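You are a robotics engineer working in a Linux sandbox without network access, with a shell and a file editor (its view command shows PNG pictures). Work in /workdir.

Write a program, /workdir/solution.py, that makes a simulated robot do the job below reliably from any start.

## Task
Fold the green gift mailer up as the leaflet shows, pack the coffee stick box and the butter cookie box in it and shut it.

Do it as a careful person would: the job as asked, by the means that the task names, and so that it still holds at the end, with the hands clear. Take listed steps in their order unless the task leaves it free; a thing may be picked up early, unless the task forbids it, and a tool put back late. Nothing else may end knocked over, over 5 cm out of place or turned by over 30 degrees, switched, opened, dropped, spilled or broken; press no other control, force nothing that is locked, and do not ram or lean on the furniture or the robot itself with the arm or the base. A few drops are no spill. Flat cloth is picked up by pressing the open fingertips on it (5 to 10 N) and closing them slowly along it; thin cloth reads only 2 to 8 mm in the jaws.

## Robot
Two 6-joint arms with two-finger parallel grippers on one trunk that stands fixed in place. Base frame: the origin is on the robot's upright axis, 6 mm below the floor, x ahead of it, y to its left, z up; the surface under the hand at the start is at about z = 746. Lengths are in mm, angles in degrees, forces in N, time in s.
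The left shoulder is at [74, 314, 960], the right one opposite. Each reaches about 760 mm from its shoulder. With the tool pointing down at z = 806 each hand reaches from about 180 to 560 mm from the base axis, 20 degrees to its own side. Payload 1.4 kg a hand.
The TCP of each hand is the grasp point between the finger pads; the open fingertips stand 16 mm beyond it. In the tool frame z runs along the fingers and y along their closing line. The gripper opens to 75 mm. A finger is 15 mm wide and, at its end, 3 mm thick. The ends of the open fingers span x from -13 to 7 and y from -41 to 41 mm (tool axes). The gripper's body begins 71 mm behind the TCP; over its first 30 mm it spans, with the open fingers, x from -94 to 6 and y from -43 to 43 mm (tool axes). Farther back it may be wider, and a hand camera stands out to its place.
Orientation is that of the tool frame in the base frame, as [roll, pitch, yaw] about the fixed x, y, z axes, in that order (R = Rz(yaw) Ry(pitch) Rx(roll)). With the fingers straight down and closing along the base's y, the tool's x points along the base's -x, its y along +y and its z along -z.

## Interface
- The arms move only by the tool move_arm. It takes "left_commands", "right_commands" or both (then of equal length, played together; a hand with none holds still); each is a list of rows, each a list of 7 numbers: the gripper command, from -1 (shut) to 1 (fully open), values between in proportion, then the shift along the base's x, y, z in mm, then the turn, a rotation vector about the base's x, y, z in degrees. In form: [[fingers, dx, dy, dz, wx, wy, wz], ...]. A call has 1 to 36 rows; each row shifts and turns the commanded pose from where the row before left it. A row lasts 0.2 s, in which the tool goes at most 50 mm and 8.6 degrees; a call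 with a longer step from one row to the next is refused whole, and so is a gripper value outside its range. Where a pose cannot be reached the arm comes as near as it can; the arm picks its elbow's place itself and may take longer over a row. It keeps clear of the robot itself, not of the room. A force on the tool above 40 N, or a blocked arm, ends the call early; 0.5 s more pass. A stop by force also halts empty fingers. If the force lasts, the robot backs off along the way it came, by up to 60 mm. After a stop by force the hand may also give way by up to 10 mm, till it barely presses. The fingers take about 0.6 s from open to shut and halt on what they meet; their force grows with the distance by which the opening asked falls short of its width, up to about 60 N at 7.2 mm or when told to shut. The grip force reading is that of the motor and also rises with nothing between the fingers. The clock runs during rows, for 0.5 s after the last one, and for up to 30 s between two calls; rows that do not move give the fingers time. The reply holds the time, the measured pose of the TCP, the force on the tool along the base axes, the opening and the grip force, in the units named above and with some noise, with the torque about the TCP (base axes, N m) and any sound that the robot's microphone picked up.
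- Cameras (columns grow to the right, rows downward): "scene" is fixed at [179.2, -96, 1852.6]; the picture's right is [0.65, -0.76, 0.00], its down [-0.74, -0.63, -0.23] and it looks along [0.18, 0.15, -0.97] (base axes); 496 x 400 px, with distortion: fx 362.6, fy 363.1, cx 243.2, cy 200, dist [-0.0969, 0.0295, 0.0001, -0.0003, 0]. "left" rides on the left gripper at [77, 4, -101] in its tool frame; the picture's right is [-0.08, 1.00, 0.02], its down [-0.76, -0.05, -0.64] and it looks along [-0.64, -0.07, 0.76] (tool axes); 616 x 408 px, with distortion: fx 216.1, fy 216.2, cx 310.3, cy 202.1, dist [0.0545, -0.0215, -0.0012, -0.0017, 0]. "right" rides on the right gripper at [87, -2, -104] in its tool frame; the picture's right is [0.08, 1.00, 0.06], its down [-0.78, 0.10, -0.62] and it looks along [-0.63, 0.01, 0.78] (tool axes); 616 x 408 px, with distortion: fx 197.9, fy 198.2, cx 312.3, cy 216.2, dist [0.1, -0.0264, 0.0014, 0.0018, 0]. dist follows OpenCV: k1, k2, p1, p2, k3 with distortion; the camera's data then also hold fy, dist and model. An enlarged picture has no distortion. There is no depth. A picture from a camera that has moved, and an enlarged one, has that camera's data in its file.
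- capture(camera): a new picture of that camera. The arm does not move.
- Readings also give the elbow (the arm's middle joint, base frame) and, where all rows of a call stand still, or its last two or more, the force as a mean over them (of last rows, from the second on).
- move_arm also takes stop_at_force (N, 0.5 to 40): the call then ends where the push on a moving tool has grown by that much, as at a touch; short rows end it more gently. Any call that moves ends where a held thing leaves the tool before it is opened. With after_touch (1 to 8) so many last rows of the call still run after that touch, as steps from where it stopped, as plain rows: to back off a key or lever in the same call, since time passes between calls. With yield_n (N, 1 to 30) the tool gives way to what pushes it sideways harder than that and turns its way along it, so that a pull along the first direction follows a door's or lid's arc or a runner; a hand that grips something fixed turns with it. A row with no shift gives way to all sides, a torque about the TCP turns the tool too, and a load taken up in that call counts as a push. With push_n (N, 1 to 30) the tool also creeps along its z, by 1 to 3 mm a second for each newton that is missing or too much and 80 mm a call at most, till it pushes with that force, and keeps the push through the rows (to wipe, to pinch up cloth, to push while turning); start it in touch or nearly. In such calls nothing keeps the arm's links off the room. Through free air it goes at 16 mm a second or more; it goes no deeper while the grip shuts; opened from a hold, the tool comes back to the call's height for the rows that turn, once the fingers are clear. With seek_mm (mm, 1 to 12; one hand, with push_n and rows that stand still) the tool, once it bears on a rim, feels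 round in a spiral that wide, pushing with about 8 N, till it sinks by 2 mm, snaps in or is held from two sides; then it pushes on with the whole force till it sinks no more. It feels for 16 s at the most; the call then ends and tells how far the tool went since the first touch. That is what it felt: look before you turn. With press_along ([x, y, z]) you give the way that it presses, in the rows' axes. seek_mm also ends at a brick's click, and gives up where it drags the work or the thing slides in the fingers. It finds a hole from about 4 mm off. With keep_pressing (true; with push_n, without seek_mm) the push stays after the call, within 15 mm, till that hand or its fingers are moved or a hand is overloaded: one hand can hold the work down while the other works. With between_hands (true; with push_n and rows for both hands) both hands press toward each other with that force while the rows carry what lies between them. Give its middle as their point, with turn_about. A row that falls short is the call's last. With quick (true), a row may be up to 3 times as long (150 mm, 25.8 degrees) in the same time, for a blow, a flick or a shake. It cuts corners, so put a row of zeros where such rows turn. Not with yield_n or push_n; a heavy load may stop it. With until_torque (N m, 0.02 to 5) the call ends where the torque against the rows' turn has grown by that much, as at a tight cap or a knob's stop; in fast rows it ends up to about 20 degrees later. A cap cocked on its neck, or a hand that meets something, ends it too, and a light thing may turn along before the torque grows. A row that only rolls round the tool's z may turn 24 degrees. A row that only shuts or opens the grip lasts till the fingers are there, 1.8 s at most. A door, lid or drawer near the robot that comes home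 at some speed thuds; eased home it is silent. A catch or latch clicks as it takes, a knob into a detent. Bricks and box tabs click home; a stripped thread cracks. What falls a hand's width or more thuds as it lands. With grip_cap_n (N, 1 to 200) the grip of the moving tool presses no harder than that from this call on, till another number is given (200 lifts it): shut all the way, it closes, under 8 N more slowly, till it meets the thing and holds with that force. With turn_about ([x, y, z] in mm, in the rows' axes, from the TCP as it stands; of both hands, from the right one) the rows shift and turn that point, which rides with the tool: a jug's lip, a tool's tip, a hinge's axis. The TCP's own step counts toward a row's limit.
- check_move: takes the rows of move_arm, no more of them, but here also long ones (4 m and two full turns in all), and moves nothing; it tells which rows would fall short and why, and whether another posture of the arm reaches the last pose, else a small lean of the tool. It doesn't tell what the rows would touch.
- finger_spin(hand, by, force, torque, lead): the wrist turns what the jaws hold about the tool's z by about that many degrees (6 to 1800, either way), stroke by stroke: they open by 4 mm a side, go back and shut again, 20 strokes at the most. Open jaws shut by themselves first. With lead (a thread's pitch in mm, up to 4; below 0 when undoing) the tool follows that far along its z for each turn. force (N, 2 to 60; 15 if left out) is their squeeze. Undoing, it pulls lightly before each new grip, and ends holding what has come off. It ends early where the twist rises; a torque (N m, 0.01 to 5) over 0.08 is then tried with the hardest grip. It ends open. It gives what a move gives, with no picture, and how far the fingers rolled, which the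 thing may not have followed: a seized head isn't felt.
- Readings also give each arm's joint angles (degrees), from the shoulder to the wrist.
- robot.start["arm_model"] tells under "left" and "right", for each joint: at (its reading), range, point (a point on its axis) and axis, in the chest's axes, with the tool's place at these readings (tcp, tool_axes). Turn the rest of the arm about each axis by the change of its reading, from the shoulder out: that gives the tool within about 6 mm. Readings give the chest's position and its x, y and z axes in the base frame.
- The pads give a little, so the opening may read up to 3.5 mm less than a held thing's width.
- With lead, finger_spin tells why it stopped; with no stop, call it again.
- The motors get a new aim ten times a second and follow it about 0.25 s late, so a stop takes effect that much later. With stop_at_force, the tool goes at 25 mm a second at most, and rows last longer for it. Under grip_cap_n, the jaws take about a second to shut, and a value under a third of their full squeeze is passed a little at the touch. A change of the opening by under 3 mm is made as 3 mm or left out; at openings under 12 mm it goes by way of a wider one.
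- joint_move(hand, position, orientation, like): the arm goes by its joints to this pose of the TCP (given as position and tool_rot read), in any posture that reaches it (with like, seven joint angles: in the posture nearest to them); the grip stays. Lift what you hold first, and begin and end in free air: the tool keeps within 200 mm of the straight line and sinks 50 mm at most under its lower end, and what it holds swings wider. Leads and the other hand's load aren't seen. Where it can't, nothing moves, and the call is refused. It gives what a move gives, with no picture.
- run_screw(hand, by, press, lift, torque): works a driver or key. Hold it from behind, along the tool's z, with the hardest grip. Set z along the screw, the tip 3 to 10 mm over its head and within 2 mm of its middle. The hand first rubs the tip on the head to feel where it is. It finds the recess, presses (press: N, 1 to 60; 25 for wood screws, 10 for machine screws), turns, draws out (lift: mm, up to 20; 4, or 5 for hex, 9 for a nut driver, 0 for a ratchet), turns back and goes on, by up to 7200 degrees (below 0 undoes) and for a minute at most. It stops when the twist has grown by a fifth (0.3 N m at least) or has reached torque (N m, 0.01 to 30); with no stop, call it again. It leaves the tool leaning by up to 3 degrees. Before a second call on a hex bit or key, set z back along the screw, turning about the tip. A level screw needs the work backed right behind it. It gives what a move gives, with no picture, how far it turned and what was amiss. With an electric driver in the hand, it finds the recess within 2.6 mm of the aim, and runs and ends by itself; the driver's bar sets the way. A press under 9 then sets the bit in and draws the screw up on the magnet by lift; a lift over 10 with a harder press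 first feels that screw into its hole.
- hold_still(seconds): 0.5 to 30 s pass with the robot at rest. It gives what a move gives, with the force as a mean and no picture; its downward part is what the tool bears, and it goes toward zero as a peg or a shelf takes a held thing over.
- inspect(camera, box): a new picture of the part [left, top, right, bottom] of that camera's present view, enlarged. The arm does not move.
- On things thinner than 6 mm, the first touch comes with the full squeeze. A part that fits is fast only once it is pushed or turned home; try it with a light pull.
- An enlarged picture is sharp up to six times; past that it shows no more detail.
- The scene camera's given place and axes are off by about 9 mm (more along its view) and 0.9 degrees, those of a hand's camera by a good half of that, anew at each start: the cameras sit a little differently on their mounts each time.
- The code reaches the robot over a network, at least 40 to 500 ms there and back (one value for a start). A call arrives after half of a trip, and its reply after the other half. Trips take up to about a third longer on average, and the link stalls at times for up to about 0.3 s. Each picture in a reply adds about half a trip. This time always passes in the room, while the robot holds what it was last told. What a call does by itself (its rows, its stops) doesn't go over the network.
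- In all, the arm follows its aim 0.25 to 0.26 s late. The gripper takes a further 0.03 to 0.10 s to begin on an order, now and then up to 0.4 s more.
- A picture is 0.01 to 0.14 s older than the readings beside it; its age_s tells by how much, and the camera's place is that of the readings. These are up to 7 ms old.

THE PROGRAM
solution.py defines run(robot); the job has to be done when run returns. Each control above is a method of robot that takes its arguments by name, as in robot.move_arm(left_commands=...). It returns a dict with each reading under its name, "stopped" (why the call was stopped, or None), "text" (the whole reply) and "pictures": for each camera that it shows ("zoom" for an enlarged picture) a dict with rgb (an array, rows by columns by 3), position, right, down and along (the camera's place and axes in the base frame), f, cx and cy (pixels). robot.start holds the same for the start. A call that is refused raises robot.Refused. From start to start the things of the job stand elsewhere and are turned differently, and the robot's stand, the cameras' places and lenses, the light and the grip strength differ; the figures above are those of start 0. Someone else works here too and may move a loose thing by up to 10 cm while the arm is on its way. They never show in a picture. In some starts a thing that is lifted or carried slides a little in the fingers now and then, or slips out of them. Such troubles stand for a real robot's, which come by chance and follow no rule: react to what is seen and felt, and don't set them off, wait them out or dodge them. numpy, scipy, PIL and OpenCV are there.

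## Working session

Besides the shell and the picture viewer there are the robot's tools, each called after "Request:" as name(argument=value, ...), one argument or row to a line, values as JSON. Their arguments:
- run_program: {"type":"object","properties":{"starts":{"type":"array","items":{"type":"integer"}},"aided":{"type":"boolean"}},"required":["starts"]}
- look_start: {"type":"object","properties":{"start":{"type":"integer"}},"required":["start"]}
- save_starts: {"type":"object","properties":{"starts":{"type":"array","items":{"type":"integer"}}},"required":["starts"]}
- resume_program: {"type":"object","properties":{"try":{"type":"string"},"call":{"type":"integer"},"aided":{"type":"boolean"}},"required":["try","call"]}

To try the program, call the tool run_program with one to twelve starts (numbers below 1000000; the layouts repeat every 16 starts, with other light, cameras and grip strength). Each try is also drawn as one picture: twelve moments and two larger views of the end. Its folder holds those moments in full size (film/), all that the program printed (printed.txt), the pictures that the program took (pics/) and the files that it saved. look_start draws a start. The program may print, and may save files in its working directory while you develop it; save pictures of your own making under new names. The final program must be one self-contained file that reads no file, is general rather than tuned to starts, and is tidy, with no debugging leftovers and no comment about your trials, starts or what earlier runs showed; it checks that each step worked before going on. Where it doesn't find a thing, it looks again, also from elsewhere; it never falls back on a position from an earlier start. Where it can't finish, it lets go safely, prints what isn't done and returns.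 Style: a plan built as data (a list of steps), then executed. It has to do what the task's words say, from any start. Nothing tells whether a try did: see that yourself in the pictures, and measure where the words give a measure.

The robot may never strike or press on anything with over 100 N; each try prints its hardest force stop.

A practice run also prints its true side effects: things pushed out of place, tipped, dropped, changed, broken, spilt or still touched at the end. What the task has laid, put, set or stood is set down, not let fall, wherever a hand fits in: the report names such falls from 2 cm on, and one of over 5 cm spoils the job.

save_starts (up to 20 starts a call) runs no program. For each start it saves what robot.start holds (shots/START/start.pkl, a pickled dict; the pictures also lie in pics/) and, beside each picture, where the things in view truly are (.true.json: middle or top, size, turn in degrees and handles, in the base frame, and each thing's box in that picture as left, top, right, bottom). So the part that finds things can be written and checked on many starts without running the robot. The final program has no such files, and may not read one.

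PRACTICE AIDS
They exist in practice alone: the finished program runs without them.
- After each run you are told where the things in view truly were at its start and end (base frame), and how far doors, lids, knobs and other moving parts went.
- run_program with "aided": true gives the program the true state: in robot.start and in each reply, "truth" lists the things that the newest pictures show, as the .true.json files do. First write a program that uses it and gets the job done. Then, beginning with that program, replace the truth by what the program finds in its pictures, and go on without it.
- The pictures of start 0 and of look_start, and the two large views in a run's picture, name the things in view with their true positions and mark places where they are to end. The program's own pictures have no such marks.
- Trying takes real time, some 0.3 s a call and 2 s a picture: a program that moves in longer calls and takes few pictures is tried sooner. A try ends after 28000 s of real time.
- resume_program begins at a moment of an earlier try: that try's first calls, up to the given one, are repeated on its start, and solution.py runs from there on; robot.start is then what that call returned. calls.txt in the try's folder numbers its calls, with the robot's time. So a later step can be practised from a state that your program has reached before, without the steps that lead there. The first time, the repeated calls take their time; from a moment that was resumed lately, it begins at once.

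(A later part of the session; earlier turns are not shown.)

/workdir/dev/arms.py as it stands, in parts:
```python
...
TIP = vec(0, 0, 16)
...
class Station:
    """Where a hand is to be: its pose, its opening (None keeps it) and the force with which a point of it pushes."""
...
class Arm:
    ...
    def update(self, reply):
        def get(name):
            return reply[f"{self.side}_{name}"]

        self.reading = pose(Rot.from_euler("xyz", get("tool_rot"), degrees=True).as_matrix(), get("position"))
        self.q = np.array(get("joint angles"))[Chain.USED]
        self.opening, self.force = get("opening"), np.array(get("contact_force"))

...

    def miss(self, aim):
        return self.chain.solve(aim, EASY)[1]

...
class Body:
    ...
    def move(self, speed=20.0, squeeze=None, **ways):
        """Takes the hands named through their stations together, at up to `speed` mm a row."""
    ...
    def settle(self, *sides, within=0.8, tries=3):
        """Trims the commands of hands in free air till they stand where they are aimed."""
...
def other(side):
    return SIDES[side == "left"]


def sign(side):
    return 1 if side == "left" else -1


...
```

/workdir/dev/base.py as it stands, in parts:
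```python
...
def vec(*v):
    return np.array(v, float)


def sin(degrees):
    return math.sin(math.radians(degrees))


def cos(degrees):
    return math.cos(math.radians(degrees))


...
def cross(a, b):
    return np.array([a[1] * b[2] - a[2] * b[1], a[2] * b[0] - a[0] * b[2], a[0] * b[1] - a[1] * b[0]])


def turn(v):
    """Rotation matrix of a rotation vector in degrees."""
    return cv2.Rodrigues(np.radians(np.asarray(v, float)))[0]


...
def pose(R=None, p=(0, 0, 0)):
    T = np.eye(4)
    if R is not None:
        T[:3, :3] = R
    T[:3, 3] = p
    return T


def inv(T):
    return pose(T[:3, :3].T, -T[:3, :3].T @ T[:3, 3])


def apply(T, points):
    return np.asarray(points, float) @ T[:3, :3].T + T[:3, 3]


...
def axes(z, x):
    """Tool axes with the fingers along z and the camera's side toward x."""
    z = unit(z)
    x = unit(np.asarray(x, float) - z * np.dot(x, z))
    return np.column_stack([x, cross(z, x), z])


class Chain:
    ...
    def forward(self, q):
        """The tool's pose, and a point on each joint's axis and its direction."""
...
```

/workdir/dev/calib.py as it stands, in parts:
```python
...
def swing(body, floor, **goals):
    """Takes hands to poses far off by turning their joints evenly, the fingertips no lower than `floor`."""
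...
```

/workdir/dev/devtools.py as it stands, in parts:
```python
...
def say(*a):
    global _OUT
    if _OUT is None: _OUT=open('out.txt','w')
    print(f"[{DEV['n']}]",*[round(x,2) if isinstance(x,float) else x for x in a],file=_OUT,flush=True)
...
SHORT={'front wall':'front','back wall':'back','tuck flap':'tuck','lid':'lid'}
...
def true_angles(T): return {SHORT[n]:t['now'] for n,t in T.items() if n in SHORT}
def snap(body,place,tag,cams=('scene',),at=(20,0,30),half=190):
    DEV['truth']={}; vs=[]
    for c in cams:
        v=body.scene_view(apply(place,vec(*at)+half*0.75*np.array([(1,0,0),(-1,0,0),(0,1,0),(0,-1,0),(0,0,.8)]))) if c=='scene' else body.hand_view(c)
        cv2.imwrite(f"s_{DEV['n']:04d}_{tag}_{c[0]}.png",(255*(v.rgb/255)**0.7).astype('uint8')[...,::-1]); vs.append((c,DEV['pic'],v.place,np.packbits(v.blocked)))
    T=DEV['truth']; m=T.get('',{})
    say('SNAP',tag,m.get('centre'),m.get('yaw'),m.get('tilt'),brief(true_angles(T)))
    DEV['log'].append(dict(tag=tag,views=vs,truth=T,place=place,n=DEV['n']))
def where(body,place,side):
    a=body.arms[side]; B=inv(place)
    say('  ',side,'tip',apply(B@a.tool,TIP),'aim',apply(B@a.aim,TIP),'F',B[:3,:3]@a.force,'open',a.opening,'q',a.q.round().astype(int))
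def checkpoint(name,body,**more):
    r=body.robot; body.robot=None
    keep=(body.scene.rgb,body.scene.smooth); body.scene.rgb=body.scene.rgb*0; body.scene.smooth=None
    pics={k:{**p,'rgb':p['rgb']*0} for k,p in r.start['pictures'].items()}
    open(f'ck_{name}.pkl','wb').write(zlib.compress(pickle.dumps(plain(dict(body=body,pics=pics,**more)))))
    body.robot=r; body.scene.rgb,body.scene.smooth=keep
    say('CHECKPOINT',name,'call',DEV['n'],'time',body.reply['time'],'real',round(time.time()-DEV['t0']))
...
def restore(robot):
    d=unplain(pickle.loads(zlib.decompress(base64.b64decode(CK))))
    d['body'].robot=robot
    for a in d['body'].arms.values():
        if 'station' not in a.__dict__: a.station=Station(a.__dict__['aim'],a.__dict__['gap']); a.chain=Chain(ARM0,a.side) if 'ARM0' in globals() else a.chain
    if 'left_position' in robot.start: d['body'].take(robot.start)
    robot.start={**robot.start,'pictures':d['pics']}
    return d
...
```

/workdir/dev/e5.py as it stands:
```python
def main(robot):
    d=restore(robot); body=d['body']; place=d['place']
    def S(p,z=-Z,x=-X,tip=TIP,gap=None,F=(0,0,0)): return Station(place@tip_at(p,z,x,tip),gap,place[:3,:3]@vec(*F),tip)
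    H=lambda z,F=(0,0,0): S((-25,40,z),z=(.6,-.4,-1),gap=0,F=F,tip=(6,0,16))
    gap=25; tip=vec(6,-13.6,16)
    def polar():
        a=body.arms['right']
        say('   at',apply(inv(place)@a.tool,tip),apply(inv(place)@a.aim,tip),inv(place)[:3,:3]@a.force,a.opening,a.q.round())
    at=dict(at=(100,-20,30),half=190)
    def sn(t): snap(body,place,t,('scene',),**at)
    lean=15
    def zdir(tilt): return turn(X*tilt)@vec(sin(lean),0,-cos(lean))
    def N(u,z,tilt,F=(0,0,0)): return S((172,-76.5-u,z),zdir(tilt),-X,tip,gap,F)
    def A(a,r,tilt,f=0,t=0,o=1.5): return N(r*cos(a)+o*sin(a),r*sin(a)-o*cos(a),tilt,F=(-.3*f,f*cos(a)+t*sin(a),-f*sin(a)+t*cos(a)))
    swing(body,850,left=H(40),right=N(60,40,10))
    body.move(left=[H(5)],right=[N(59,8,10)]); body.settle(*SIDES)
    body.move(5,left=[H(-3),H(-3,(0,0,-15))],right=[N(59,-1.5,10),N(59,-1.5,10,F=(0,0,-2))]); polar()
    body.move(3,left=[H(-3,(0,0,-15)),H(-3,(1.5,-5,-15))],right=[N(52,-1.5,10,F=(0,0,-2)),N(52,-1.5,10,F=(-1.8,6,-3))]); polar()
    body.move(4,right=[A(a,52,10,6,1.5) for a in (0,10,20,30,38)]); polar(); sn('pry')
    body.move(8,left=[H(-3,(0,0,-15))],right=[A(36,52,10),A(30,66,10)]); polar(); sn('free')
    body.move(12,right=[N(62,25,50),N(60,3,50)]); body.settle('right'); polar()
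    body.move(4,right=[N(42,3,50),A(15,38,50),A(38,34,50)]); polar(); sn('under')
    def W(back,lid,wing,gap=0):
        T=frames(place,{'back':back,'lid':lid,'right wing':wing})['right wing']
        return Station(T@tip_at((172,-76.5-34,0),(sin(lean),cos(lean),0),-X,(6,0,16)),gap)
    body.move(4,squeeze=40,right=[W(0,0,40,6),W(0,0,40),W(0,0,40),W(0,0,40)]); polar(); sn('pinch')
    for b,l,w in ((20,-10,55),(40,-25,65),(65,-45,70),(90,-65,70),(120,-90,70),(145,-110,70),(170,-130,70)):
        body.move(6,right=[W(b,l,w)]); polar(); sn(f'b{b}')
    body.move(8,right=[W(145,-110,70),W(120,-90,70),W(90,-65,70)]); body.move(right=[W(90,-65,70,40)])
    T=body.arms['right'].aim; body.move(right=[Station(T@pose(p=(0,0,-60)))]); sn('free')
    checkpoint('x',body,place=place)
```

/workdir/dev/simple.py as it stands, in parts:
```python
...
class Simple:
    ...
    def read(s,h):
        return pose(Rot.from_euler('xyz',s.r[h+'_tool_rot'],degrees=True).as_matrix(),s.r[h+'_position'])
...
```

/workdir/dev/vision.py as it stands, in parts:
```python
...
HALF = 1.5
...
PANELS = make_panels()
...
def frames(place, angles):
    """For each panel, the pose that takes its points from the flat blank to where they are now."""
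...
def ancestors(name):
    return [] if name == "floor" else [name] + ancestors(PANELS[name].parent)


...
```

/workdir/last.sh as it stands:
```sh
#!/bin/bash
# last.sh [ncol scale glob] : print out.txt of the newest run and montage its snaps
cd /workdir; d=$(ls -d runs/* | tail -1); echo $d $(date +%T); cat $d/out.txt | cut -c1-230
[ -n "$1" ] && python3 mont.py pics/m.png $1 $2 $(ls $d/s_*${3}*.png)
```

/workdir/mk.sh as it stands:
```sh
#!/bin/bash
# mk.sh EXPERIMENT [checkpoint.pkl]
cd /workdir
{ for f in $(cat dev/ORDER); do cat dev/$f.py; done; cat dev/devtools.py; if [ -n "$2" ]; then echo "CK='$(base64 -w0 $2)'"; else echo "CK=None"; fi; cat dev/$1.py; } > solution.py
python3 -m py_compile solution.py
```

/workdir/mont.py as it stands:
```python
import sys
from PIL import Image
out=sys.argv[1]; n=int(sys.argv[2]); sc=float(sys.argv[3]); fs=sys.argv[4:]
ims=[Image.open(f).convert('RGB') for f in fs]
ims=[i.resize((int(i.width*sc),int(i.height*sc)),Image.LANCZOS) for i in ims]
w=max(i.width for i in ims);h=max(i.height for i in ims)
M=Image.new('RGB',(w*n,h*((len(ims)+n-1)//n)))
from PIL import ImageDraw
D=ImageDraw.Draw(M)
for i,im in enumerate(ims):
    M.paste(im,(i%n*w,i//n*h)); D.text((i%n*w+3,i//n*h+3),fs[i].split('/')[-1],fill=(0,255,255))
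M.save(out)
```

```bash
cd /workdir && sed -i 's/H=lambda z,F=(0,0,0): S((-25,40,z),z=(.6,-.4,-1),gap=0,F=F,tip=(6,0,16))/H=lambda z,F=(0,0,0): S((-30,40,z),z=(.3,-.6,-1),x=Y,gap=0,F=F,tip=(6,0,16))/' dev/e5.py && ./mk.sh e5 runs/007_start15/ck_cal.pkl
```

```text
(no output)
```

Request:
resume_program(
  try="007_start15",
  call=76,
  aided=true,
)

```text
start 15: the program ran to its end; ended at 133 s after 34 calls; force stops 0; side effects: gift mailer is still touched; picture: runs/019_start15/film.png
truly, at the start (base frame, mm): green gift mailer middle [372.0, 36.0, 750.0], turned -97.0 degrees; coffee stick box middle [484.0, 309.0, 758.0], turned -63.0 degrees; green gift mailer inside top [376.0, 35.0, 752.0], turned -97.0 degrees; butter cookie box middle [377.0, -385.0, 758.0], turned -45.0 degrees; green gift mailer right wall top middle [353.0, -118.0, 750.0], turned to 0.0 degrees (shut 90.0, open 0.0); green gift mailer right outer wall middle [357.0, -83.0, 750.0], turned to -0.0 degrees (shut 90.0, open 0.0); green gift mailer right front ear middle [275.0, -62.0, 750.0], turned to -0.0 degrees (shut 90.0, open 0.0); green gift mailer right inner wall middle [349.0, -152.0, 750.0], turned to 0.0 degrees (shut 90.0, open 0.0); green gift mailer right back ear middle [442.0, -83.0, 750.0], turned to 0.0 degrees (shut 90.0, open 0.0); green gift mailer front wall middle [287.0, 46.0, 750.0], turned to 0.0 degrees (shut 90.0, open 0.0); green gift mailer back wall middle [457.0, 25.0, 750.0], turned to -0.0 degrees (shut 90.0, open 0.0); green gift mailer right lid wing middle [528.0, -84.0, 750.0], turned to 0.0 degrees (shut 90.0, open 0.0); green gift mailer left front ear middle [302.0, 154.0, 750.0], turned to -0.0 degrees (shut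 90.0, open 0.0); green gift mailer lid middle [540.0, 15.0, 750.0], turned to -0.0 degrees (shut 90.0, open 0.0); green gift mailer left outer wall middle [386.0, 155.0, 750.0], turned to -0.0 degrees (shut 90.0, open 0.0); green gift mailer left inner wall middle [395.0, 223.0, 750.0], turned to 0.0 degrees (shut 90.0, open 0.0)
truly, at the end (base frame, mm): green gift mailer middle [375.0, 37.0, 750.0], turned -93.0 degrees; coffee stick box middle [484.0, 309.0, 758.0], turned -63.0 degrees; green gift mailer inside top [379.0, 37.0, 752.0], turned -93.0 degrees; butter cookie box middle [377.0, -385.0, 758.0], turned -45.0 degrees; green gift mailer front wall middle [290.0, 42.0, 750.0], turned to 0.0 degrees (shut 90.0, open 0.0); green gift mailer left front ear middle [297.0, 151.0, 750.0], turned to 0.0 degrees (shut 90.0, open 0.0); green gift mailer left outer wall middle [382.0, 157.0, 750.0], turned to 0.0 degrees (shut 90.0, open 0.0); green gift mailer left wall top middle [384.0, 192.0, 750.0], turned to -0.0 degrees (shut 90.0, open 0.0); green gift mailer back wall middle [461.0, 33.0, 750.0], turned to 0.0 degrees (shut 90.0, open 0.0); green gift mailer left back ear middle [465.0, 141.0, 750.0], turned to 0.0 degrees (shut 90.0, open 0.0); green gift mailer left inner wall middle [386.0, 226.0, 750.0], turned to -0.0 degrees (shut 90.0, open 0.0); green gift mailer right front ear middle [285.0, -66.0, 750.0], turned to 0.0 degrees (shut 90.0, open 0.0); green gift mailer right outer wall middle [369.0, -82.0, 750.0], turned to 0.0 degrees (shut 90.0, open 0.0); green gift mailer right back ear middle [453.0, -76.0, 750.0], turned to 0.0 degrees (shut 90.0, open 0.0); green gift mailer right wall top middle [367.0, -117.0, 750.0], turned to -0.0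 degrees (shut 90.0, open 0.0); green gift mailer right inner wall middle [365.0, -151.0, 750.0], turned to -0.0 degrees (shut 90.0, open 0.0)
truly, parts that move: green gift mailer right wall top turns from 90 (shut) to 0 (open) degrees: 0 at the start, 0 to 0 on the way, -0 at the end; green gift mailer right outer wall turns from 90 (shut) to 0 (open) degrees: -0 at the start, -0 to -0 on the way, 0 at the end; green gift mailer right front ear turns from 90 (shut) to 0 (open) degrees: -0 at the start, -0 to -0 on the way, 0 at the end; green gift mailer right inner wall turns from 90 (shut) to 0 (open) degrees: 0 at the start, 0 to 0 on the way, -0 at the end; green gift mailer right back ear turns from 90 (shut) to 0 (open) degrees: 0 at the start, 0 to 0 on the way, 0 at the end; green gift mailer front wall turns from 90 (shut) to 0 (open) degrees: 0 at the start, 0 to 0 on the way, 0 at the end; green gift mailer back wall turns from 90 (shut) to 0 (open) degrees: -0 at the start, -0 to -0 on the way, 0 at the end; green gift mailer right lid wing turns from 90 (shut) to 0 (open) degrees: 0 at the start, 0 to 0 on the way, 0 at the end
```

```bash
cd /workdir && ./last.sh 4 0.4 | sed 's/ [LR]\(fe\|be\|outer\|top\|inner\)=-\?0//g'
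```

```text
runs/019_start15 14:45:06
[6]    at [ 171.1 -136.1   -1.4] [ 172.  -135.5   -1.5] [4.4 1.  2.4] 25.2 [19. 58. 67. 39. 88. 27.]
[7]    at [ 170.3 -121.7   -1. ] [ 172.  -128.5   -1.5] [ 4.7 -2.2  2.4] 25.5 [20. 59. 66. 40. 87. 28.]
[8]    at [152.4 -85.9  23.4] [ 172.  -118.4   30.8] [-4.  -2.4 -2.1] 25.2 [23. 58. 62. 44. 82. 30.]
[9] SNAP pry [375.0, 37.0, 750.0] -93.0 0 front=0 back=0 lid=-0 tuck=0 Rwing=0
[10]    at [ 170.  -133.5   27.7] [ 172.  -134.4   31.7] [3.6 1.8 0.1] 25.2 [19. 56. 64. 45. 88. 27.]
[11] SNAP free [375.0, 37.0, 750.0] -93.0 0 front=0 back=0 lid=-0 Rwing=0
[12]    at [ 171.8 -136.9    3.4] [ 172.  -136.5    3. ] [-0.1 -0.1  1.2] 25.2 [ 6. 54. 91.  4. 48. 32.]
[13]    at [ 169.9 -105.7   12.5] [ 172.  -104.2   19.8] [ 0.1 -0.2 -0.7] 25.2 [ 9. 54. 89.  3. 50. 36.]
[14] SNAP under [375.0, 37.0, 750.0] -93.0 0 front=0 back=0 lid=-0 tuck=0 Rwing=0
[15]    at [ 172.4 -108.9   11.8] [ 172.  -111.3   11.4] [-1.2 -0.3  0.2] 0.0 [ 9. 54. 90.  2. 50. 36.]
[16] SNAP pinch [375.0, 37.0, 750.0] -93.0 0 front=0 back=0 lid=-0 tuck=0 Rwing=0
[17]    at [ 163.8 -107.3   47.1] [ 163.9 -107.1   50.8] [ 0.6 -0.5 -1. ] 0.0 [15. 42. 96.  7. 68. 31.]
[18] SNAP b20 [375.0, 37.0, 750.0] -93.0 0 front=0 back=0 lid=-0 Rwing=0
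[19]    at [ 148.3 -104.3   74. ] [ 148.9 -103.2   78.9] [ 2.2  0.6 -0.9] 0.0 [21. 34. 99. 11. 81. 30.]
[20] SNAP b40 [375.0, 37.0, 750.0] -93.0 0 front=0 back=0 lid=-0 Rwing=0
[21]    at [ 123.5 -101.3   99.7] [ 123.  -100.9  101.6] [2.9 1.6 0.4] 0.0 [ 26.  26. 106.  10.  91.  31.]
[22] SNAP b65 [375.0, 37.0, 750.0] -93.0 0 front=0 back=0 Rwing=0
[23]    at [  91.8 -100.7  108.3] [  92.3 -100.9  111. ] [ 1.2 -0.   0. ] 0.0 [ 30.  18. 117.   3.  95.  32.]
[24] SNAP b90 [375.0, 37.0, 750.0] -93.0 0 front=0 back=0 Rwing=0
[25]    at [  56.1 -101.7  102.6] [  56.5 -100.9  105.7] [ 1.8  0.7 -0.2] 0.0 [ 35.  12. 129.  -7. 101.  33.]
[26] SNAP b120 [375.0, 37.0, 750.0] -93.0 0 front=0 back=0
[27]    at [  31.6 -101.6   88.1] [  31.8 -100.9   90. ] [ 2.   1.7 -0.6] 0.0 [ 40.  11. 139. -19. 107.  34.]
[28] SNAP b145 [375.0, 37.0, 750.0] -93.0 0 front=0 back=0
[29]    at [  16.6 -100.3   69.6] [  16.5 -100.9   67.2] [0.7 0.4 3.1] 0.0 [ 44.  15. 147. -34. 113.  34.]
[30] SNAP b170 [375.0, 37.0, 750.0] -93.0 0 front=0 back=0
[34] SNAP free [375.0, 37.0, 750.0] -93.0 0 front=0 back=0
[34] CHECKPOINT x call 34 time 132.4 real 53
[34] END real 53
```

```bash
cd /workdir && python3 - <<'EOF'
s=open('dev/e5.py').read()
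s=s.replace("    gap=25;","    H0=H; H=lambda z,F=(0,0,0): S((160,40,z),z=(.6,-.4,-1),gap=0,F=F,tip=(6,0,16))\n    gap=25;")
s=s.replace("-.3*f,","0,").replace("(-1.8,6,-3)","(0,7,-3)").replace("(1.5,-5,-15)","(0,-5,-15)")
s=s.replace("    for b,l,w in","    body.move(left=[H(0),H(30),H0(30),H0(5)]); body.move(5,left=[H0(-3),H0(-3,(0,0,-15))])\n    for b,l,w in")
open('dev/e5.py','w').write(s)
EOF
./mk.sh e5 runs/007_start15/ck_cal.pkl
```

```text
(no output)
```

Request:
resume_program(
  try="007_start15",
  call=76,
  aided=true,
)

```text
start 15: the program ran to its end; ended at 142 s after 39 calls; force stops 0; side effects: gift mailer is still touched; picture: runs/020_start15/film.png
truly, at the start (base frame, mm): green gift mailer middle [372.0, 36.0, 750.0], turned -97.0 degrees; coffee stick box middle [484.0, 309.0, 758.0], turned -63.0 degrees; green gift mailer inside top [376.0, 35.0, 752.0], turned -97.0 degrees; butter cookie box middle [377.0, -385.0, 758.0], turned -45.0 degrees; green gift mailer right wall top middle [353.0, -118.0, 750.0], turned to 0.0 degrees (shut 90.0, open 0.0); green gift mailer right outer wall middle [357.0, -83.0, 750.0], turned to -0.0 degrees (shut 90.0, open 0.0); green gift mailer right front ear middle [275.0, -62.0, 750.0], turned to -0.0 degrees (shut 90.0, open 0.0); green gift mailer right inner wall middle [349.0, -152.0, 750.0], turned to 0.0 degrees (shut 90.0, open 0.0); green gift mailer right back ear middle [442.0, -83.0, 750.0], turned to 0.0 degrees (shut 90.0, open 0.0); green gift mailer front wall middle [287.0, 46.0, 750.0], turned to 0.0 degrees (shut 90.0, open 0.0); green gift mailer back wall middle [457.0, 25.0, 750.0], turned to -0.0 degrees (shut 90.0, open 0.0); green gift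 mailer right lid wing middle [528.0, -84.0, 750.0], turned to 0.0 degrees (shut 90.0, open 0.0); green gift mailer left front ear middle [302.0, 154.0, 750.0], turned to -0.0 degrees (shut 90.0, open 0.0); green gift mailer lid middle [540.0, 15.0, 750.0], turned to -0.0 degrees (shut 90.0, open 0.0); green gift mailer left outer wall middle [386.0, 155.0, 750.0], turned to -0.0 degrees (shut 90.0, open 0.0); green gift mailer left inner wall middle [395.0, 223.0, 750.0], turned to 0.0 degrees (shut 90.0, open 0.0)
truly, at the end (base frame, mm): green gift mailer middle [361.0, 30.0, 750.0], turned -104.0 degrees; coffee stick box middle [484.0, 309.0, 758.0], turned -63.0 degrees; green gift mailer inside top [365.0, 29.0, 752.0], turned -104.0 degrees; butter cookie box middle [377.0, -385.0, 758.0], turned -45.0 degrees; green gift mailer front wall middle [278.0, 51.0, 751.0], turned to 1.3 degrees (shut 90.0, open 0.0); green gift mailer left front ear middle [306.0, 156.0, 751.0], turned to 0.1 degrees (shut 90.0, open 0.0); green gift mailer left outer wall middle [390.0, 147.0, 751.0], turned to 0.7 degrees (shut 90.0, open 0.0); green gift mailer left wall top middle [398.0, 181.0, 751.0], turned to -0.0 degrees (shut 90.0, open 0.0); green gift mailer back wall middle [442.0, 10.0, 761.0], turned to 20.4 degrees (shut 90.0, open 0.0); green gift mailer left back ear middle [467.0, 116.0, 761.0], turned to 0.0 degrees (shut 90.0, open 0.0); green gift mailer right lid wing middle [491.0, -99.0, 805.0], turned to 39.3 degrees (shut 90.0, open 0.0); green gift mailer left inner wall middle [406.0, 214.0, 752.0], turned to -0.0 degrees (shut 90.0, open 0.0); green gift mailer right back ear middle [415.0, -95.0, 761.0], turned to 0.0 degrees (shut 90.0, open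 0.0); green gift mailer right front ear middle [253.0, -55.0, 751.0], turned to 0.0 degrees (shut 90.0, open 0.0); green gift mailer right outer wall middle [332.0, -86.0, 750.0], turned to 0.0 degrees (shut 90.0, open 0.0); green gift mailer lid middle [518.0, -8.0, 791.0], turned to 1.0 degrees (shut 90.0, open 0.0)
truly, parts that move: green gift mailer right wall top turns from 90 (shut) to 0 (open) degrees: 0 at the start, 0 to 0 on the way, -0 at the end; green gift mailer right outer wall turns from 90 (shut) to 0 (open) degrees: -0 at the start, -0 to -0 on the way, 0 at the end; green gift mailer right front ear turns from 90 (shut) to 0 (open) degrees: -0 at the start, -0 to -0 on the way, 0 at the end; green gift mailer right inner wall turns from 90 (shut) to 0 (open) degrees: 0 at the start, 0 to 0 on the way, -0 at the end; green gift mailer right back ear turns from 90 (shut) to 0 (open) degrees: 0 at the start, 0 to 0 on the way, 0 at the end; green gift mailer front wall turns from 90 (shut) to 0 (open) degrees: 0 at the start, 0 to 4.3 on the way, 1.3 at the end; green gift mailer back wall turns from 90 (shut) to 0 (open) degrees: -0 at the start, -0 to 53.3 on the way, 20.4 at the end; green gift mailer right lid wing turns from 90 (shut) to 0 (open) degrees: 0 at the start, 0 to 71 on the way, 39.3 at the end
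```

```bash
cd /workdir && ./last.sh 4 0.4 | sed 's/ [LR]\(fe\|be\|outer\|top\|inner\)=-\?0//g'
```

```text
runs/020_start15 14:46:56
[6]    at [ 170.6 -135.7   -1.7] [ 172.  -135.5   -1.5] [1.5 0.3 6.6] 25.2 [19. 58. 67. 39. 88. 27.]
[7]    at [ 169.7 -126.3   -1.2] [ 172.  -128.5   -1.5] [-1.  -7.7  2.9] 25.5 [20. 59. 65. 40. 87. 28.]
[8]    at [ 169.7 -122.9   19.1] [ 172.  -118.4   30.8] [ 5.3 -4.1 -1.4] 25.7 [20. 59. 61. 46. 88. 28.]
[9] SNAP pry [372.0, 36.0, 750.0] -97.0 0 back=-0 lid=0 tuck=0 Lwing=0 Rwing=22
[10]    at [ 168.5 -133.1   26.2] [ 172.  -134.4   31.7] [ 7.8  3.8 -0.7] 25.2 [19. 56. 64. 45. 88. 28.]
[11] SNAP free [372.0, 36.0, 750.0] -97.0 0 back=-0 lid=0 tuck=0 Lwing=0 Rwing=5
[15]    at [ 172.4 -137.1    3. ] [ 172.  -136.5    3. ] [ 0.1  0.2 -0.6] 25.2 [ 6. 55. 91.  3. 48. 32.]
[16]    at [ 170.6 -115.8    4.7] [ 172.  -104.2   19.8] [ 0.3 -1.2 -2.2] 25.2 [ 8. 55. 90.  4. 51. 36.]
[17] SNAP under [372.0, 36.0, 750.0] -97.0 0 back=-0 lid=0 tuck=0 Lwing=0 Rwing=17
[18]    at [ 171.6 -112.1   11.6] [ 172.  -111.3   11.4] [2.5 0.4 1. ] 2.1 [ 8. 54. 90.  2. 49. 36.]
[19] SNAP pinch [372.0, 35.0, 750.0] -97.0 0 back=-0 lid=0 tuck=0 Lwing=0 Rwing=39
[22]    at [ 165.  -109.    40.6] [ 163.9 -107.1   50.8] [ 3.9  1.8 -3.8] 2.1 [15. 43. 96.  6. 69. 31.]
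[23] SNAP b20 [372.0, 35.0, 750.0] -97.0 0 front=0 back=9 lid=1 tuck=0 Rwing=55
[24]    at [ 152.8 -108.5   65.6] [ 148.9 -103.2   78.9] [ 4.1  2.1 -5.2] 2.1 [20. 36. 99. 10. 83. 30.]
[25] SNAP b40 [370.0, 34.0, 753.0] -99.0 3 front=3 back=14 lid=-1 tuck=0 Louter=1 Rwing=65
[26]    at [ 131.9 -110.7   89.6] [ 123.  -100.9  101.6] [ 4.5  1.7 -3.9] 2.1 [ 25.  28. 106.   9.  92.  30.]
[27] SNAP b65 [367.0, 33.0, 754.0] -100.0 4 front=4 back=24 lid=-2 tuck=0 Louter=1 Rwing=71
[28]    at [ 104.7 -116.8  102.9] [  92.3 -100.9  111. ] [ 6.9  0.7 -3.1] 2.3 [ 28.  20. 117.   2.  99.  31.]
[29] SNAP b90 [363.0, 31.0, 754.0] -103.0 3 front=3 back=36 lid=-2 tuck=0 Louter=1 Rwing=71
[30]    at [  76.8 -121.2  106.6] [  56.5 -100.9  105.7] [ 5.9 -0.6 -0.6] 2.1 [ 33.  13. 129.  -8. 106.  32.]
[31] SNAP b120 [359.0, 30.0, 750.0] -105.0 0 front=1 back=49 lid=-2 tuck=0 Louter=1 Rwing=70
[32]    at [  63.2 -119.6  109.6] [  31.8 -100.9   90. ] [ 5.6 -2.   1.9] 2.3 [ 38.  11. 138. -22. 114.  31.]
[33] SNAP b145 [359.0, 30.0, 750.0] -105.0 0 front=1 back=53 lid=3 tuck=0 Louter=1 Rwing=70
[34]    at [  56.8 -117.9  105.6] [  16.5 -100.9   67.2] [ 4.8 -3.4  7.3] 3.4 [ 42.  13. 145. -39. 121.  29.]
[35] SNAP b170 [359.0, 30.0, 750.0] -105.0 0 front=1 back=50 lid=15 tuck=0 Louter=1 Rwing=69
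[39] SNAP free [361.0, 30.0, 750.0] -104.0 0 front=1 back=20 lid=1 Louter=1 Rwing=39
[39] CHECKPOINT x call 39 time 142.3 real 68
[39] END real 68
```

```bash
cd /workdir
cat > dev/fold.py <<'EOF'


# ---------------------------------------------------------------- working on the mailer

CORNER = vec(6, 0, 16)
PRESS = 15.0


def bearing(degrees):
    return vec(cos(degrees), sin(degrees), 0)


def attitude(camera, lean=0.0, toward=X, tilt=0.0):
    """Tool axes: fingers down, the hand's top leaning toward its camera and then tilted toward another side."""
    return turn(cross(Z, toward) * tilt) @ turn(cross(Z, camera) * lean) @ axes(-Z, camera)


def finger(R, toward, gap, x=CORNER[0]):
    """The end of the finger that stands on the given side, in the tool frame."""
    return vec(x, np.sign(R[:, 1] @ toward) * (gap / 2 + 1.1), TIP[2])


class Hinge:
    """Polar places about a crease: `out` points along the panel at no angle, `up` the way that it folds."""

    def __init__(self, origin, out, up):
        self.origin, self.out, self.up = np.asarray(origin, float), out, up

    def along(self, angle):
        return cos(angle) * self.out + sin(angle) * self.up

    def ahead(self, angle):
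        return self.along(angle + 90)

    def point(self, angle, radius, behind=HALF):
        return self.origin + radius * self.along(angle) - behind * self.ahead(angle)

    def angle_of(self, point):
        return math.degrees(math.atan2((point - self.origin) @ self.up, (point - self.origin) @ self.out))


class Job:
    """The robot at the mailer. Places and forces are given in the mailer's frame."""

    def __init__(self, body, place):
        self.body, self.place, self.angles = body, place, {}
        self.holds = {}

    def at(self, point, R, gap=None, force=(0, 0, 0), tip=CORNER):
        T = self.place @ pose(R, np.asarray(point, float) - R @ tip)
        return Station(T, gap, self.place[:3, :3] @ np.asarray(force, float), tip)

    def tip(self, side, tip=CORNER):
        return apply(inv(self.place) @ self.body.arms[side].tool, tip)

    def move(self, side, stations, speed=20.0, **options):
        """Moves one hand. If the other one holds the mailer, it leans against the push."""
        ways = {side: stations}
        if other(side) in self.holds:
            held = self.holds[other(side)]
            ways[other(side)] = [Station(held.T, None, held.push[:3] - 0.7 * vec(1, 1, 0) * station.push[:3], CORNER)
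                                 for station in stations]
        self.body.move(speed, **options, **ways)

    def reach(self, side, station, height):
        """Takes a free hand over the given height to above a station, and then down to it."""
        arm, level = self.body.arms[side], self.place[2, 3] + height
        def raised(T, gap):
            return Station(pose(p=Z * max(0, level - apply(T, TIP)[2])) @ T, gap)

        if apply(arm.aim, TIP)[2] < level - 1:
            self.body.move(30, **{side: [raised(arm.aim, None)]})
        arm.trim = np.zeros(6)
        swing(self.body, level, **{side: raised(station.T, station.gap)})
        self.body.move(25, **{side: [station]})
        self.body.settle(side)

    def hold(self, side, point, R, height, gap=0):
        """Presses the mailer onto the table."""
        point = vec(*point, HALF)
        self.reach(side, self.at(point + 6 * Z, R, gap), height)
        self.holds[side] = self.at(point - 2 * Z, R, force=-PRESS * Z)
        self.body.move(5, **{side: [self.at(point - 2 * Z, R), self.holds[side]]})

    def let_go(self, side, gap=None, rise=30):
        self.holds.pop(side, None)
        T = self.body.arms[side].tool
        self.body.move(12, **{side: [Station(T), Station(T, gap), Station(pose(p=Z * rise) @ T)]})

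    def follow(self, side, path, effort, most, tip=CORNER, speed=7.0, chunk=2):
        """Pushes along a path of (point, axes, opening, way of the force), with the effort that keeps the hand on it."""
        arm = self.body.arms[side]
        for first in range(0, len(path), chunk):
            part = path[first:first + chunk]
            self.move(side, [self.at(point, R, gap, effort * way, tip) for point, R, gap, way in part], speed)
            point, _, _, way = part[-1]
            push = self.place[:3, :3] @ way
            lag = (point - self.tip(side, tip)) @ way
            say('    follow', point, self.tip(side, tip) - point, 'effort', effort, inv(self.place)[:3, :3] @ arm.force, arm.opening)
            effort = float(np.clip(effort + 0.8 * lag / (push @ arm.compliance() @ push), 0, most))
        return effort

    def pry(self, side, hinge, length, R, push, angle, height):
        """Lifts a flat panel by pushing a finger's pad against its cut edge, far enough for the crease to keep some."""
        gap = 25
        tip = finger(R, hinge.out, gap)
        edge = hinge.point(0, length)
        self.reach(side, self.at(edge + 6 * hinge.out + 8 * Z, R, gap, tip=tip), height)
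        self.move(side, [self.at(edge + 6 * hinge.out, R, force=f * Z, tip=tip) for f in (0, -2)], 5)
        self.move(side, [self.at(edge - 2 * hinge.out, R, force=f, tip=tip) for f in (-2 * Z, -push * hinge.out - 4 * Z)], 3)
        start = self.tip(side, tip)
        radius, lift = (start - hinge.origin) @ hinge.out, 1.5
        say('    pry start', start, edge)
        hinge = Hinge(start - radius * hinge.out, hinge.out, Z)
        for aim in [*range(0, angle, 10), angle, angle]:
            force = lift * hinge.ahead(aim) - push * hinge.along(aim)
            self.move(side, [self.at(hinge.point(aim, radius, 0), R, force=force, tip=tip)], 5)
            now = hinge.angle_of(self.tip(side, tip))
            say('    pry', aim, now, lift, np.linalg.norm(self.tip(side, tip) - hinge.origin) - radius, inv(self.place)[:3, :3] @ self.body.arms[side].force)
            lift = float(np.clip(lift + 0.3 * math.radians(aim - now) * radius, 0, 0.7 * push))
            if now > angle - 4:
                break
        self.move(side, [self.at(hinge.point(now, radius + k, 0), R, tip=tip) for k in (0, 14)], 8)
EOF
python3 - <<'EOF'
s=open('dev/arms.py').read()
if 'def compliance' not in s:
    s=s.replace("    def miss(self, aim):","""    def compliance(self):
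        \"\"\"How far the fingertips give way, in mm for each newton.\"\"\"
        T, points, directions = self.chain.forward(self.q)
        J = np.cross(directions, apply(T, TIP) - points).T
        return (J / self.STIFFNESS) @ J.T

    def miss(self, aim):""")
open('dev/arms.py','w').write(s)
s=open('dev/devtools.py').read()
if 'def peek' not in s:
    s+='''
def true_place(T):
    m=T['']; P=pose(turn(Z*(m['yaw']+90)),m['centre'])
    A,B=[vec(0,0),vec(4,0)*0],[m['centre'][:2]]*2
    pl=frames(np.eye(4),true_angles(T))
    for n,t in T.items():
        if n in SHORT and all(a in true_angles(T) for a in ancestors(SHORT[n])) and ('outer' in n or n in('front wall','back wall') or 'top' in n or 'inner' in n):
            A.append(apply(pl[SHORT[n]],PANELS[SHORT[n]].pivot)[:2]); B.append(t['pivot'][:2])
    A,B=np.array(A),np.array(B)
    if len(A)>3:
        a,b=A-A.mean(0),B-B.mean(0); h=math.degrees(math.atan2((a[:,0]*b[:,1]-a[:,1]*b[:,0]).sum(),(a*b).sum()))
        R=turn(Z*h); P=pose(R,(*(B.mean(0)-R[:2,:2]@A.mean(0)),m['centre'][2]))
    return P
def peek(job,tag,cams=('scene',),half=200,at=(20,0,30),update=True):
    snap(job.body,job.place,tag,cams,at,half); T=DEV['truth']
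    if '' in T and update:
        P=true_place(T)
        if not hasattr(job,'corr'): job.corr=job.place@inv(P)
        P=job.corr@P; P[2,3]=job.place[2,3]; job.place=P
    job.angles.update(true_angles(T)); DEV['log'][-1].update(place=job.place,angles=dict(job.angles))
def resume(robot):
    d=restore(robot)
    if 'job' not in d:
        job=Job(d['body'],d['place']); peek(job,'start'); return job
    job=d['job']; job.body=d['body']; return job
def keep(job,name):
    b=job.body; job.body=None; checkpoint(name,b,job=job); job.body=b
'''
open('dev/devtools.py','w').write(s)
EOF
echo "base vision arms calib fold" > dev/ORDER
cat > dev/e8.py <<'EOF'
def main(robot):
    job=resume(robot); body=job.body
    body.arms['left'].errors[14]+=4.0
    side='right'; s=-1
    job.hold('left',(42,30),attitude(bearing(130),30),60)
    ear=Hinge((72,s*85,0),s*Y,Z)
    job.pry(side,ear,49.3,attitude(-X,10,s*Y,10),7,35,60); peek(job,'pried')
    R=lambda t: attitude(-X,10,s*Y,t); tip=vec(6,-s*2.2,16)
    job.move(side,[job.at(ear.point(20,62),R(30),0,tip=tip),job.at(ear.point(0,56)+4*Z,R(30),tip=tip)],12); body.settle(side)
    path=[(ear.point(a,49.3)-min(14,49*sin(a)-4)*(Z+.35*s*Y),R(30),0,-s*Y/max(sin(a),.5)) for a in (20,30,40,50,60)]
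    path+=[(ear.point(a,36),R(30 if a<140 else 15),0,ear.ahead(a)) for a in range(75,166,15)]
    job.follow(side,path,1.5,4,tip)
    job.move(side,[job.at(ear.point(172,36),R(15),force=-6*Z,tip=tip)],6); robot.hold_still(seconds=5); peek(job,'earflat')
    job.move(side,[job.at(ear.point(a,36 if a>70 else 60),R(20),tip=tip) for a in (165,140,115,90,70)],12); peek(job,'ear',('scene','right','left'))
    keep(job,'ear')
    for k in range(2):
        a0=job.angles['back']; lean0=5
        def G(a,gap=0,back=0):
            T=frames(np.eye(4),{'back':a,side+' back ear':90})[side+' back ear']
            R=attitude(-X,lean0+a-a0)
            return job.at(apply(T,(54+30,s*(85+26),0))-back*R[:,2],R,gap,tip=vec(-3,0,5))
        job.reach(side,G(a0,30,45),70)
        job.move(side,[G(a0,30)],12); body.settle(side)
        job.move(side,[G(a0,5),G(a0,0),G(a0,0),G(a0,0)],squeeze=200)
        for a in (a0+25,min(a0+50,90)):
            job.move(side,[G(b) for b in (a-15,a-7,a)],8); where(body,job.place,side); peek(job,f'b{a:.0f}',update=False)
        rest=0.56*(a-8)
        job.move(side,[G(b) for b in np.linspace(a,rest,4)],8)
        job.move(side,[G(rest,30),G(rest,30,45)]); peek(job,'free',('scene','right'))
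    keep(job,'back')
EOF
./mk.sh e8 runs/007_start15/ck_cal.pkl; cat > last.sh <<'EOF'
#!/bin/bash
# last.sh [ncol scale glob] : print out.txt of the newest run and montage its snaps
cd /workdir; d=$(ls -d runs/* | tail -1); echo $d $(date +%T) $(tail -1 $d/calls.txt); cat $d/out.txt | sed -E 's/ [A-Za-z]+=-?0\b//g; s/  +/ /g; s/\[ /[/g' | cut -c1-230
[ -n "$1" ] && python3 mont.py pics/m.png $1 $2 $(ls $d/s_*${3}*.png)
EOF
```

```text
(no output)
```

Request:
resume_program(
  try="007_start15",
  call=76,
  aided=true,
)

```text
start 15: the program ran to its end; ended at 166 s after 65 calls; force stops 0; side effects: gift mailer is still touched; picture: runs/021_start15/film.png
truly, at the start (base frame, mm): green gift mailer middle [372.0, 36.0, 750.0], turned -97.0 degrees; coffee stick box middle [484.0, 309.0, 758.0], turned -63.0 degrees; green gift mailer inside top [376.0, 35.0, 752.0], turned -97.0 degrees; butter cookie box middle [377.0, -385.0, 758.0], turned -45.0 degrees; green gift mailer right wall top middle [353.0, -118.0, 750.0], turned to 0.0 degrees (shut 90.0, open 0.0); green gift mailer right outer wall middle [357.0, -83.0, 750.0], turned to -0.0 degrees (shut 90.0, open 0.0); green gift mailer right front ear middle [275.0, -62.0, 750.0], turned to -0.0 degrees (shut 90.0, open 0.0); green gift mailer right inner wall middle [349.0, -152.0, 750.0], turned to 0.0 degrees (shut 90.0, open 0.0); green gift mailer right back ear middle [442.0, -83.0, 750.0], turned to 0.0 degrees (shut 90.0, open 0.0); green gift mailer front wall middle [287.0, 46.0, 750.0], turned to 0.0 degrees (shut 90.0, open 0.0); green gift mailer back wall middle [457.0, 25.0, 750.0], turned to -0.0 degrees (shut 90.0, open 0.0); green gift mailer right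 lid wing middle [528.0, -84.0, 750.0], turned to 0.0 degrees (shut 90.0, open 0.0); green gift mailer left front ear middle [302.0, 154.0, 750.0], turned to -0.0 degrees (shut 90.0, open 0.0); green gift mailer lid middle [540.0, 15.0, 750.0], turned to -0.0 degrees (shut 90.0, open 0.0); green gift mailer left outer wall middle [386.0, 155.0, 750.0], turned to -0.0 degrees (shut 90.0, open 0.0); green gift mailer left inner wall middle [395.0, 223.0, 750.0], turned to 0.0 degrees (shut 90.0, open 0.0)
truly, at the end (base frame, mm): green gift mailer middle [373.0, 36.0, 750.0], turned -96.0 degrees; coffee stick box middle [484.0, 309.0, 758.0], turned -63.0 degrees; green gift mailer inside top [377.0, 35.0, 752.0], turned -96.0 degrees; butter cookie box middle [377.0, -385.0, 758.0], turned -45.0 degrees; green gift mailer right back ear middle [433.0, -57.0, 785.0], turned to 89.4 degrees (shut 90.0, open 0.0); green gift mailer back wall middle [455.0, 26.0, 765.0], turned to 26.7 degrees (shut 90.0, open 0.0); green gift mailer left back ear middle [466.0, 135.0, 764.0], turned to 0.0 degrees (shut 90.0, open 0.0); green gift mailer left outer wall middle [386.0, 155.0, 750.0], turned to 0.0 degrees (shut 90.0, open 0.0); green gift mailer right outer wall middle [359.0, -84.0, 750.0], turned to 0.0 degrees (shut 90.0, open 0.0); green gift mailer right wall top middle [355.0, -118.0, 750.0], turned to -0.0 degrees (shut 90.0, open 0.0); green gift mailer right lid wing middle [518.0, -82.0, 802.0], turned to 0.0 degrees (shut 90.0, open 0.0); green gift mailer left wall top middle [390.0, 189.0, 750.0], turned to -0.0 degrees (shut 90.0, open 0.0); green gift mailer lid middle [529.0, 18.0, 802.0], turned to -0.0 degrees (shut 90.0, open 0.0); green gift mailer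 front wall middle [288.0, 45.0, 750.0], turned to 0.0 degrees (shut 90.0, open 0.0); green gift mailer right inner wall middle [351.0, -152.0, 750.0], turned to -0.0 degrees (shut 90.0, open 0.0); green gift mailer left lid wing middle [540.0, 117.0, 802.0], turned to 0.0 degrees (shut 90.0, open 0.0)
truly, parts that move: green gift mailer right wall top turns from 90 (shut) to 0 (open) degrees: 0 at the start, 0 to 0 on the way, -0 at the end; green gift mailer right outer wall turns from 90 (shut) to 0 (open) degrees: -0 at the start, -0 to -0 on the way, 0 at the end; green gift mailer right front ear turns from 90 (shut) to 0 (open) degrees: -0 at the start, -0 to -0 on the way, 0 at the end; green gift mailer right inner wall turns from 90 (shut) to 0 (open) degrees: 0 at the start, 0 to 0 on the way, -0 at the end; green gift mailer right back ear turns from 90 (shut) to 0 (open) degrees: 0 at the start, 0 to 172 on the way, 89.4 at the end; green gift mailer front wall turns from 90 (shut) to 0 (open) degrees: 0 at the start, 0 to 0 on the way, 0 at the end; green gift mailer back wall turns from 90 (shut) to 0 (open) degrees: -0 at the start, -0 to 67.2 on the way, 26.7 at the end; green gift mailer right lid wing turns from 90 (shut) to 0 (open) degrees: 0 at the start, 0 to 0 on the way, 0 at the end
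```

```bash
cd /workdir && ./last.sh 5 0.4
```

```text
runs/021_start15 14:50:53 141 165.4 s capture
[1] SNAP start [372.0, 36.0, 750.0] -97.0 0
[10] pry start [71.7 -130.4 -0.9] [72. -134.3 -1.5]
[11] pry 0 0.37 1.5 -0.34 [-2.5 -8.5 2.3]
[12] pry 10 3.18 1.41 -0.36 [2.6 -5.8 -1.5]
[13] pry 20 14.94 3.03 -0.79 [-0. -8. 0.]
[14] pry 30 27.92 4.24 -0.6 [0.1 -8.2 0.2]
[15] pry 35 38.81 4.73 0.46 [0.2 -8. 2.7]
[17] SNAP pried [373.0, 36.0, 750.0] -97.0 0 Rbe=14
[20] follow [72. -123.5 9.4] [-0.4 -4.2 -5.3] effort 1.5 [0.6 -4.5 0.6] 0.0
[21] follow [72. -112.9 22.8] [-0.5 -11.3 -8.3] effort 1.86 [0.5 -6.4 -0.7] 0.0
[22] follow [72. -95.8 34.4] [-0.4 4.3 -0.7] effort 3.32 [-0.9 -1.8 -0.1] 0.0
[23] follow [72. -77.1 35.2] [-0.5 4.4 0.6] effort 2.79 [-1.4 -2.9 -0.3] 0.0
[24] follow [72. -60.6 26.5] [-1.5 1.8 -0.7] effort 1.84 [0. -1. 0.5] 0.0
[25] follow [72. -50.6 10.8] [-1.1 1. -1.1] effort 1.05 [-2. -2.3 1.5] 0.0
[28] SNAP earflat [373.0, 36.0, 750.0] -96.0 0 Rbe=172
[32] SNAP ear [373.0, 36.0, 750.0] -96.0 0 Rbe=102
[32] CHECKPOINT ear call 32 time 132.6 real 50
[39] right tip [72.7 -83.2 24.8] aim [73.1 -85. 25.2] F [2.7 3.6 2.9] open 2.1 q [37 38 101 21 108 38]
[40] SNAP b25 [373.0, 36.0, 750.0] -96.0 0 back=24 Rbe=89
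[41] right tip [60.5 -84.1 29.8] aim [60.7 -85. 30.9] F [-1.3 -1. 1.4] open 2.1 q [46 32 125 -16 129 37]
[42] SNAP b50 [373.0, 36.0, 750.0] -96.0 0 back=49 Rbe=89
[46] SNAP free [373.0, 36.0, 750.0] -96.0 0 back=18 Rbe=90
[58] right tip [61.4 -83.9 28.1] aim [61.2 -85. 28.4] F [3.5 3.5 -1.3] open 2.1 q [38 36 103 20 109 40]
[59] SNAP b43 [373.0, 36.0, 750.0] -96.0 0 back=42 Rbe=89
[60] right tip [49. -83.9 27.7] aim [48.5 -85. 28.8] F [1.5 1.3 0. ] open 2.1 q [47 32 126 -15 130 39]
[61] SNAP b68 [373.0, 36.0, 750.0] -96.0 0 back=67 Rbe=89
[65] SNAP free [373.0, 36.0, 750.0] -96.0 0 back=27 Rbe=89
[65] CHECKPOINT back call 65 time 165.3 real 92
[65] END real 92
```

View /workdir/pics/m.png

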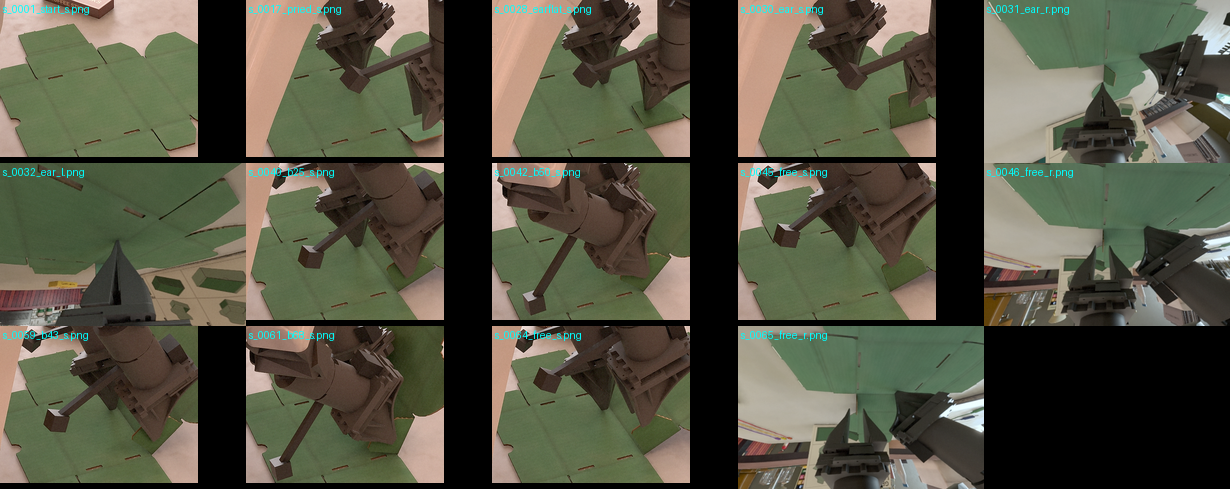

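```bash
cd /workdir && cat >> dev/fold.py <<'EOF'

    def fold_over(self, side, hinge, length, rest, R_of, tilt, most, wait):
        """Gets the shut fingers behind a raised edge and folds its panel nearly flat, so that it springs back upright."""
        R = R_of(tilt)
        tip = finger(R, -hinge.out, 2.2)

        def place(angle, back=0.0):
            point = hinge.point(angle, length + back) - 14 * hinge.along(max(angle, 79.5 - tilt))
            return vec(*point[:2], max(point[2], 2))

        self.move(side, [self.at(place(rest, 14) + 12 * Z, R, 0, tip=tip), self.at(place(rest, 7), R, tip=tip)], 12)
        self.body.settle(side)
        path = [(place(a), R, 0, hinge.ahead(a)) for a in np.linspace(rest, 165, 12)]
        self.follow(side, path, 0.3 * most, most, tip)
        self.move(side, [self.at(place(170), R, force=-most * Z, tip=tip)] * (1 + 5 * wait), 6)
        self.move(side, [self.at(place(a), R, tip=tip) for a in (165, 145, 125, 105, 85, 65)], 12)

    def fold_front_ear(self, side, s, R):
        """Swings a front ear round with one finger and pinches it flat against the wall."""
        wall = frames(np.eye(4), {"front": min(self.angles["front"], 92)})["front"]
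        hinge = Hinge(apply(wall, (-54 - 30, s * 85, 0)), s * Y, wall[:3, 2])

        def station(angle, effort=0.0, away=0.0, gap=None):
            point = hinge.point(angle, 33, 3 + 12 * sin(angle) + away)
            gap = max(0, (point - hinge.origin) @ hinge.up + 12) if gap is None else gap
            return self.at(point, R, gap, effort * hinge.ahead(angle), finger(R, X, gap, 0))

        self.reach(side, station(0, away=12), 80)
        self.move(side, [station(a, min(1.5, a / 40)) for a in range(0, 151, 15)], 7)
        say('   ear150', self.tip(side, TIP), apply(inv(self.place) @ self.body.arms[side].aim, TIP))
        shut = hinge.point(180, 28, 3)
        self.move(side, [self.at(shut + hinge.up * gap / 3, R, gap, tip=TIP) for gap in (24, 16, 8, 0, 0, 0, 0, 0)], 4, squeeze=15)
        say('   pinched', self.body.arms[side].opening)
        peek(self, 'pinched', update=False)
        self.move(side, [station(a) for a in (150, 125, 100, 75)], 10)
EOF
cat > dev/e8.py <<'EOF'
def main(robot):
    job=resume(robot); body=job.body
    side='right'
    job.let_go('right',rise=50)
    job.let_go('left'); job.reach('right',job.at((-125,-60,70),attitude(-Y,20,-X,10)),70)
    job.hold('left',(45,-20),attitude(bearing(95),30),40)
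    h=Hinge((-54,-35,0),-X,Z)
    job.pry(side,h,62.6,attitude(-Y,15,-X,8),9,35,70); peek(job,'pried')
    job.fold_over(side,h,62.6,job.angles['front'],lambda t: attitude(-Y,15,-X,t),15,6,0); peek(job,'front',('scene','right'))
    job.fold_front_ear('right',-1,attitude(-Y,20,-X,10)); job.let_go('right',rise=50); peek(job,'fear',('scene','right'))
    job.let_go('left'); job.reach('left',job.at((-70,140,80),attitude(Y,20,-X,10)),80)
    job.hold('right',(45,0),attitude(bearing(-110),30),80)
    job.fold_front_ear('left',1,attitude(Y,20,-X,10)); job.let_go('left',rise=50); peek(job,'fear',('scene','left'))
    side='left'; s=1
    ear=Hinge((72,s*85,0),s*Y,Z)
    job.let_go('right'); job.hold('right',(42,-35),attitude(bearing(-130),30),30)
    job.pry(side,ear,49.3,attitude(-X,10,s*Y,10),7,35,80); peek(job,'pried')
    job.fold_over(side,ear,49.3,job.angles.get('left back ear',14),lambda t: attitude(-X,10,s*Y,t),20,4,0)
    job.let_go('left',rise=50); job.let_go('right',rise=80)
    peek(job,'ears',('scene','left','right'))
    keep(job,'ears')
EOF
./mk.sh e8 runs/021_start15/ck_ear.pkl
```

```text
(no output)
```

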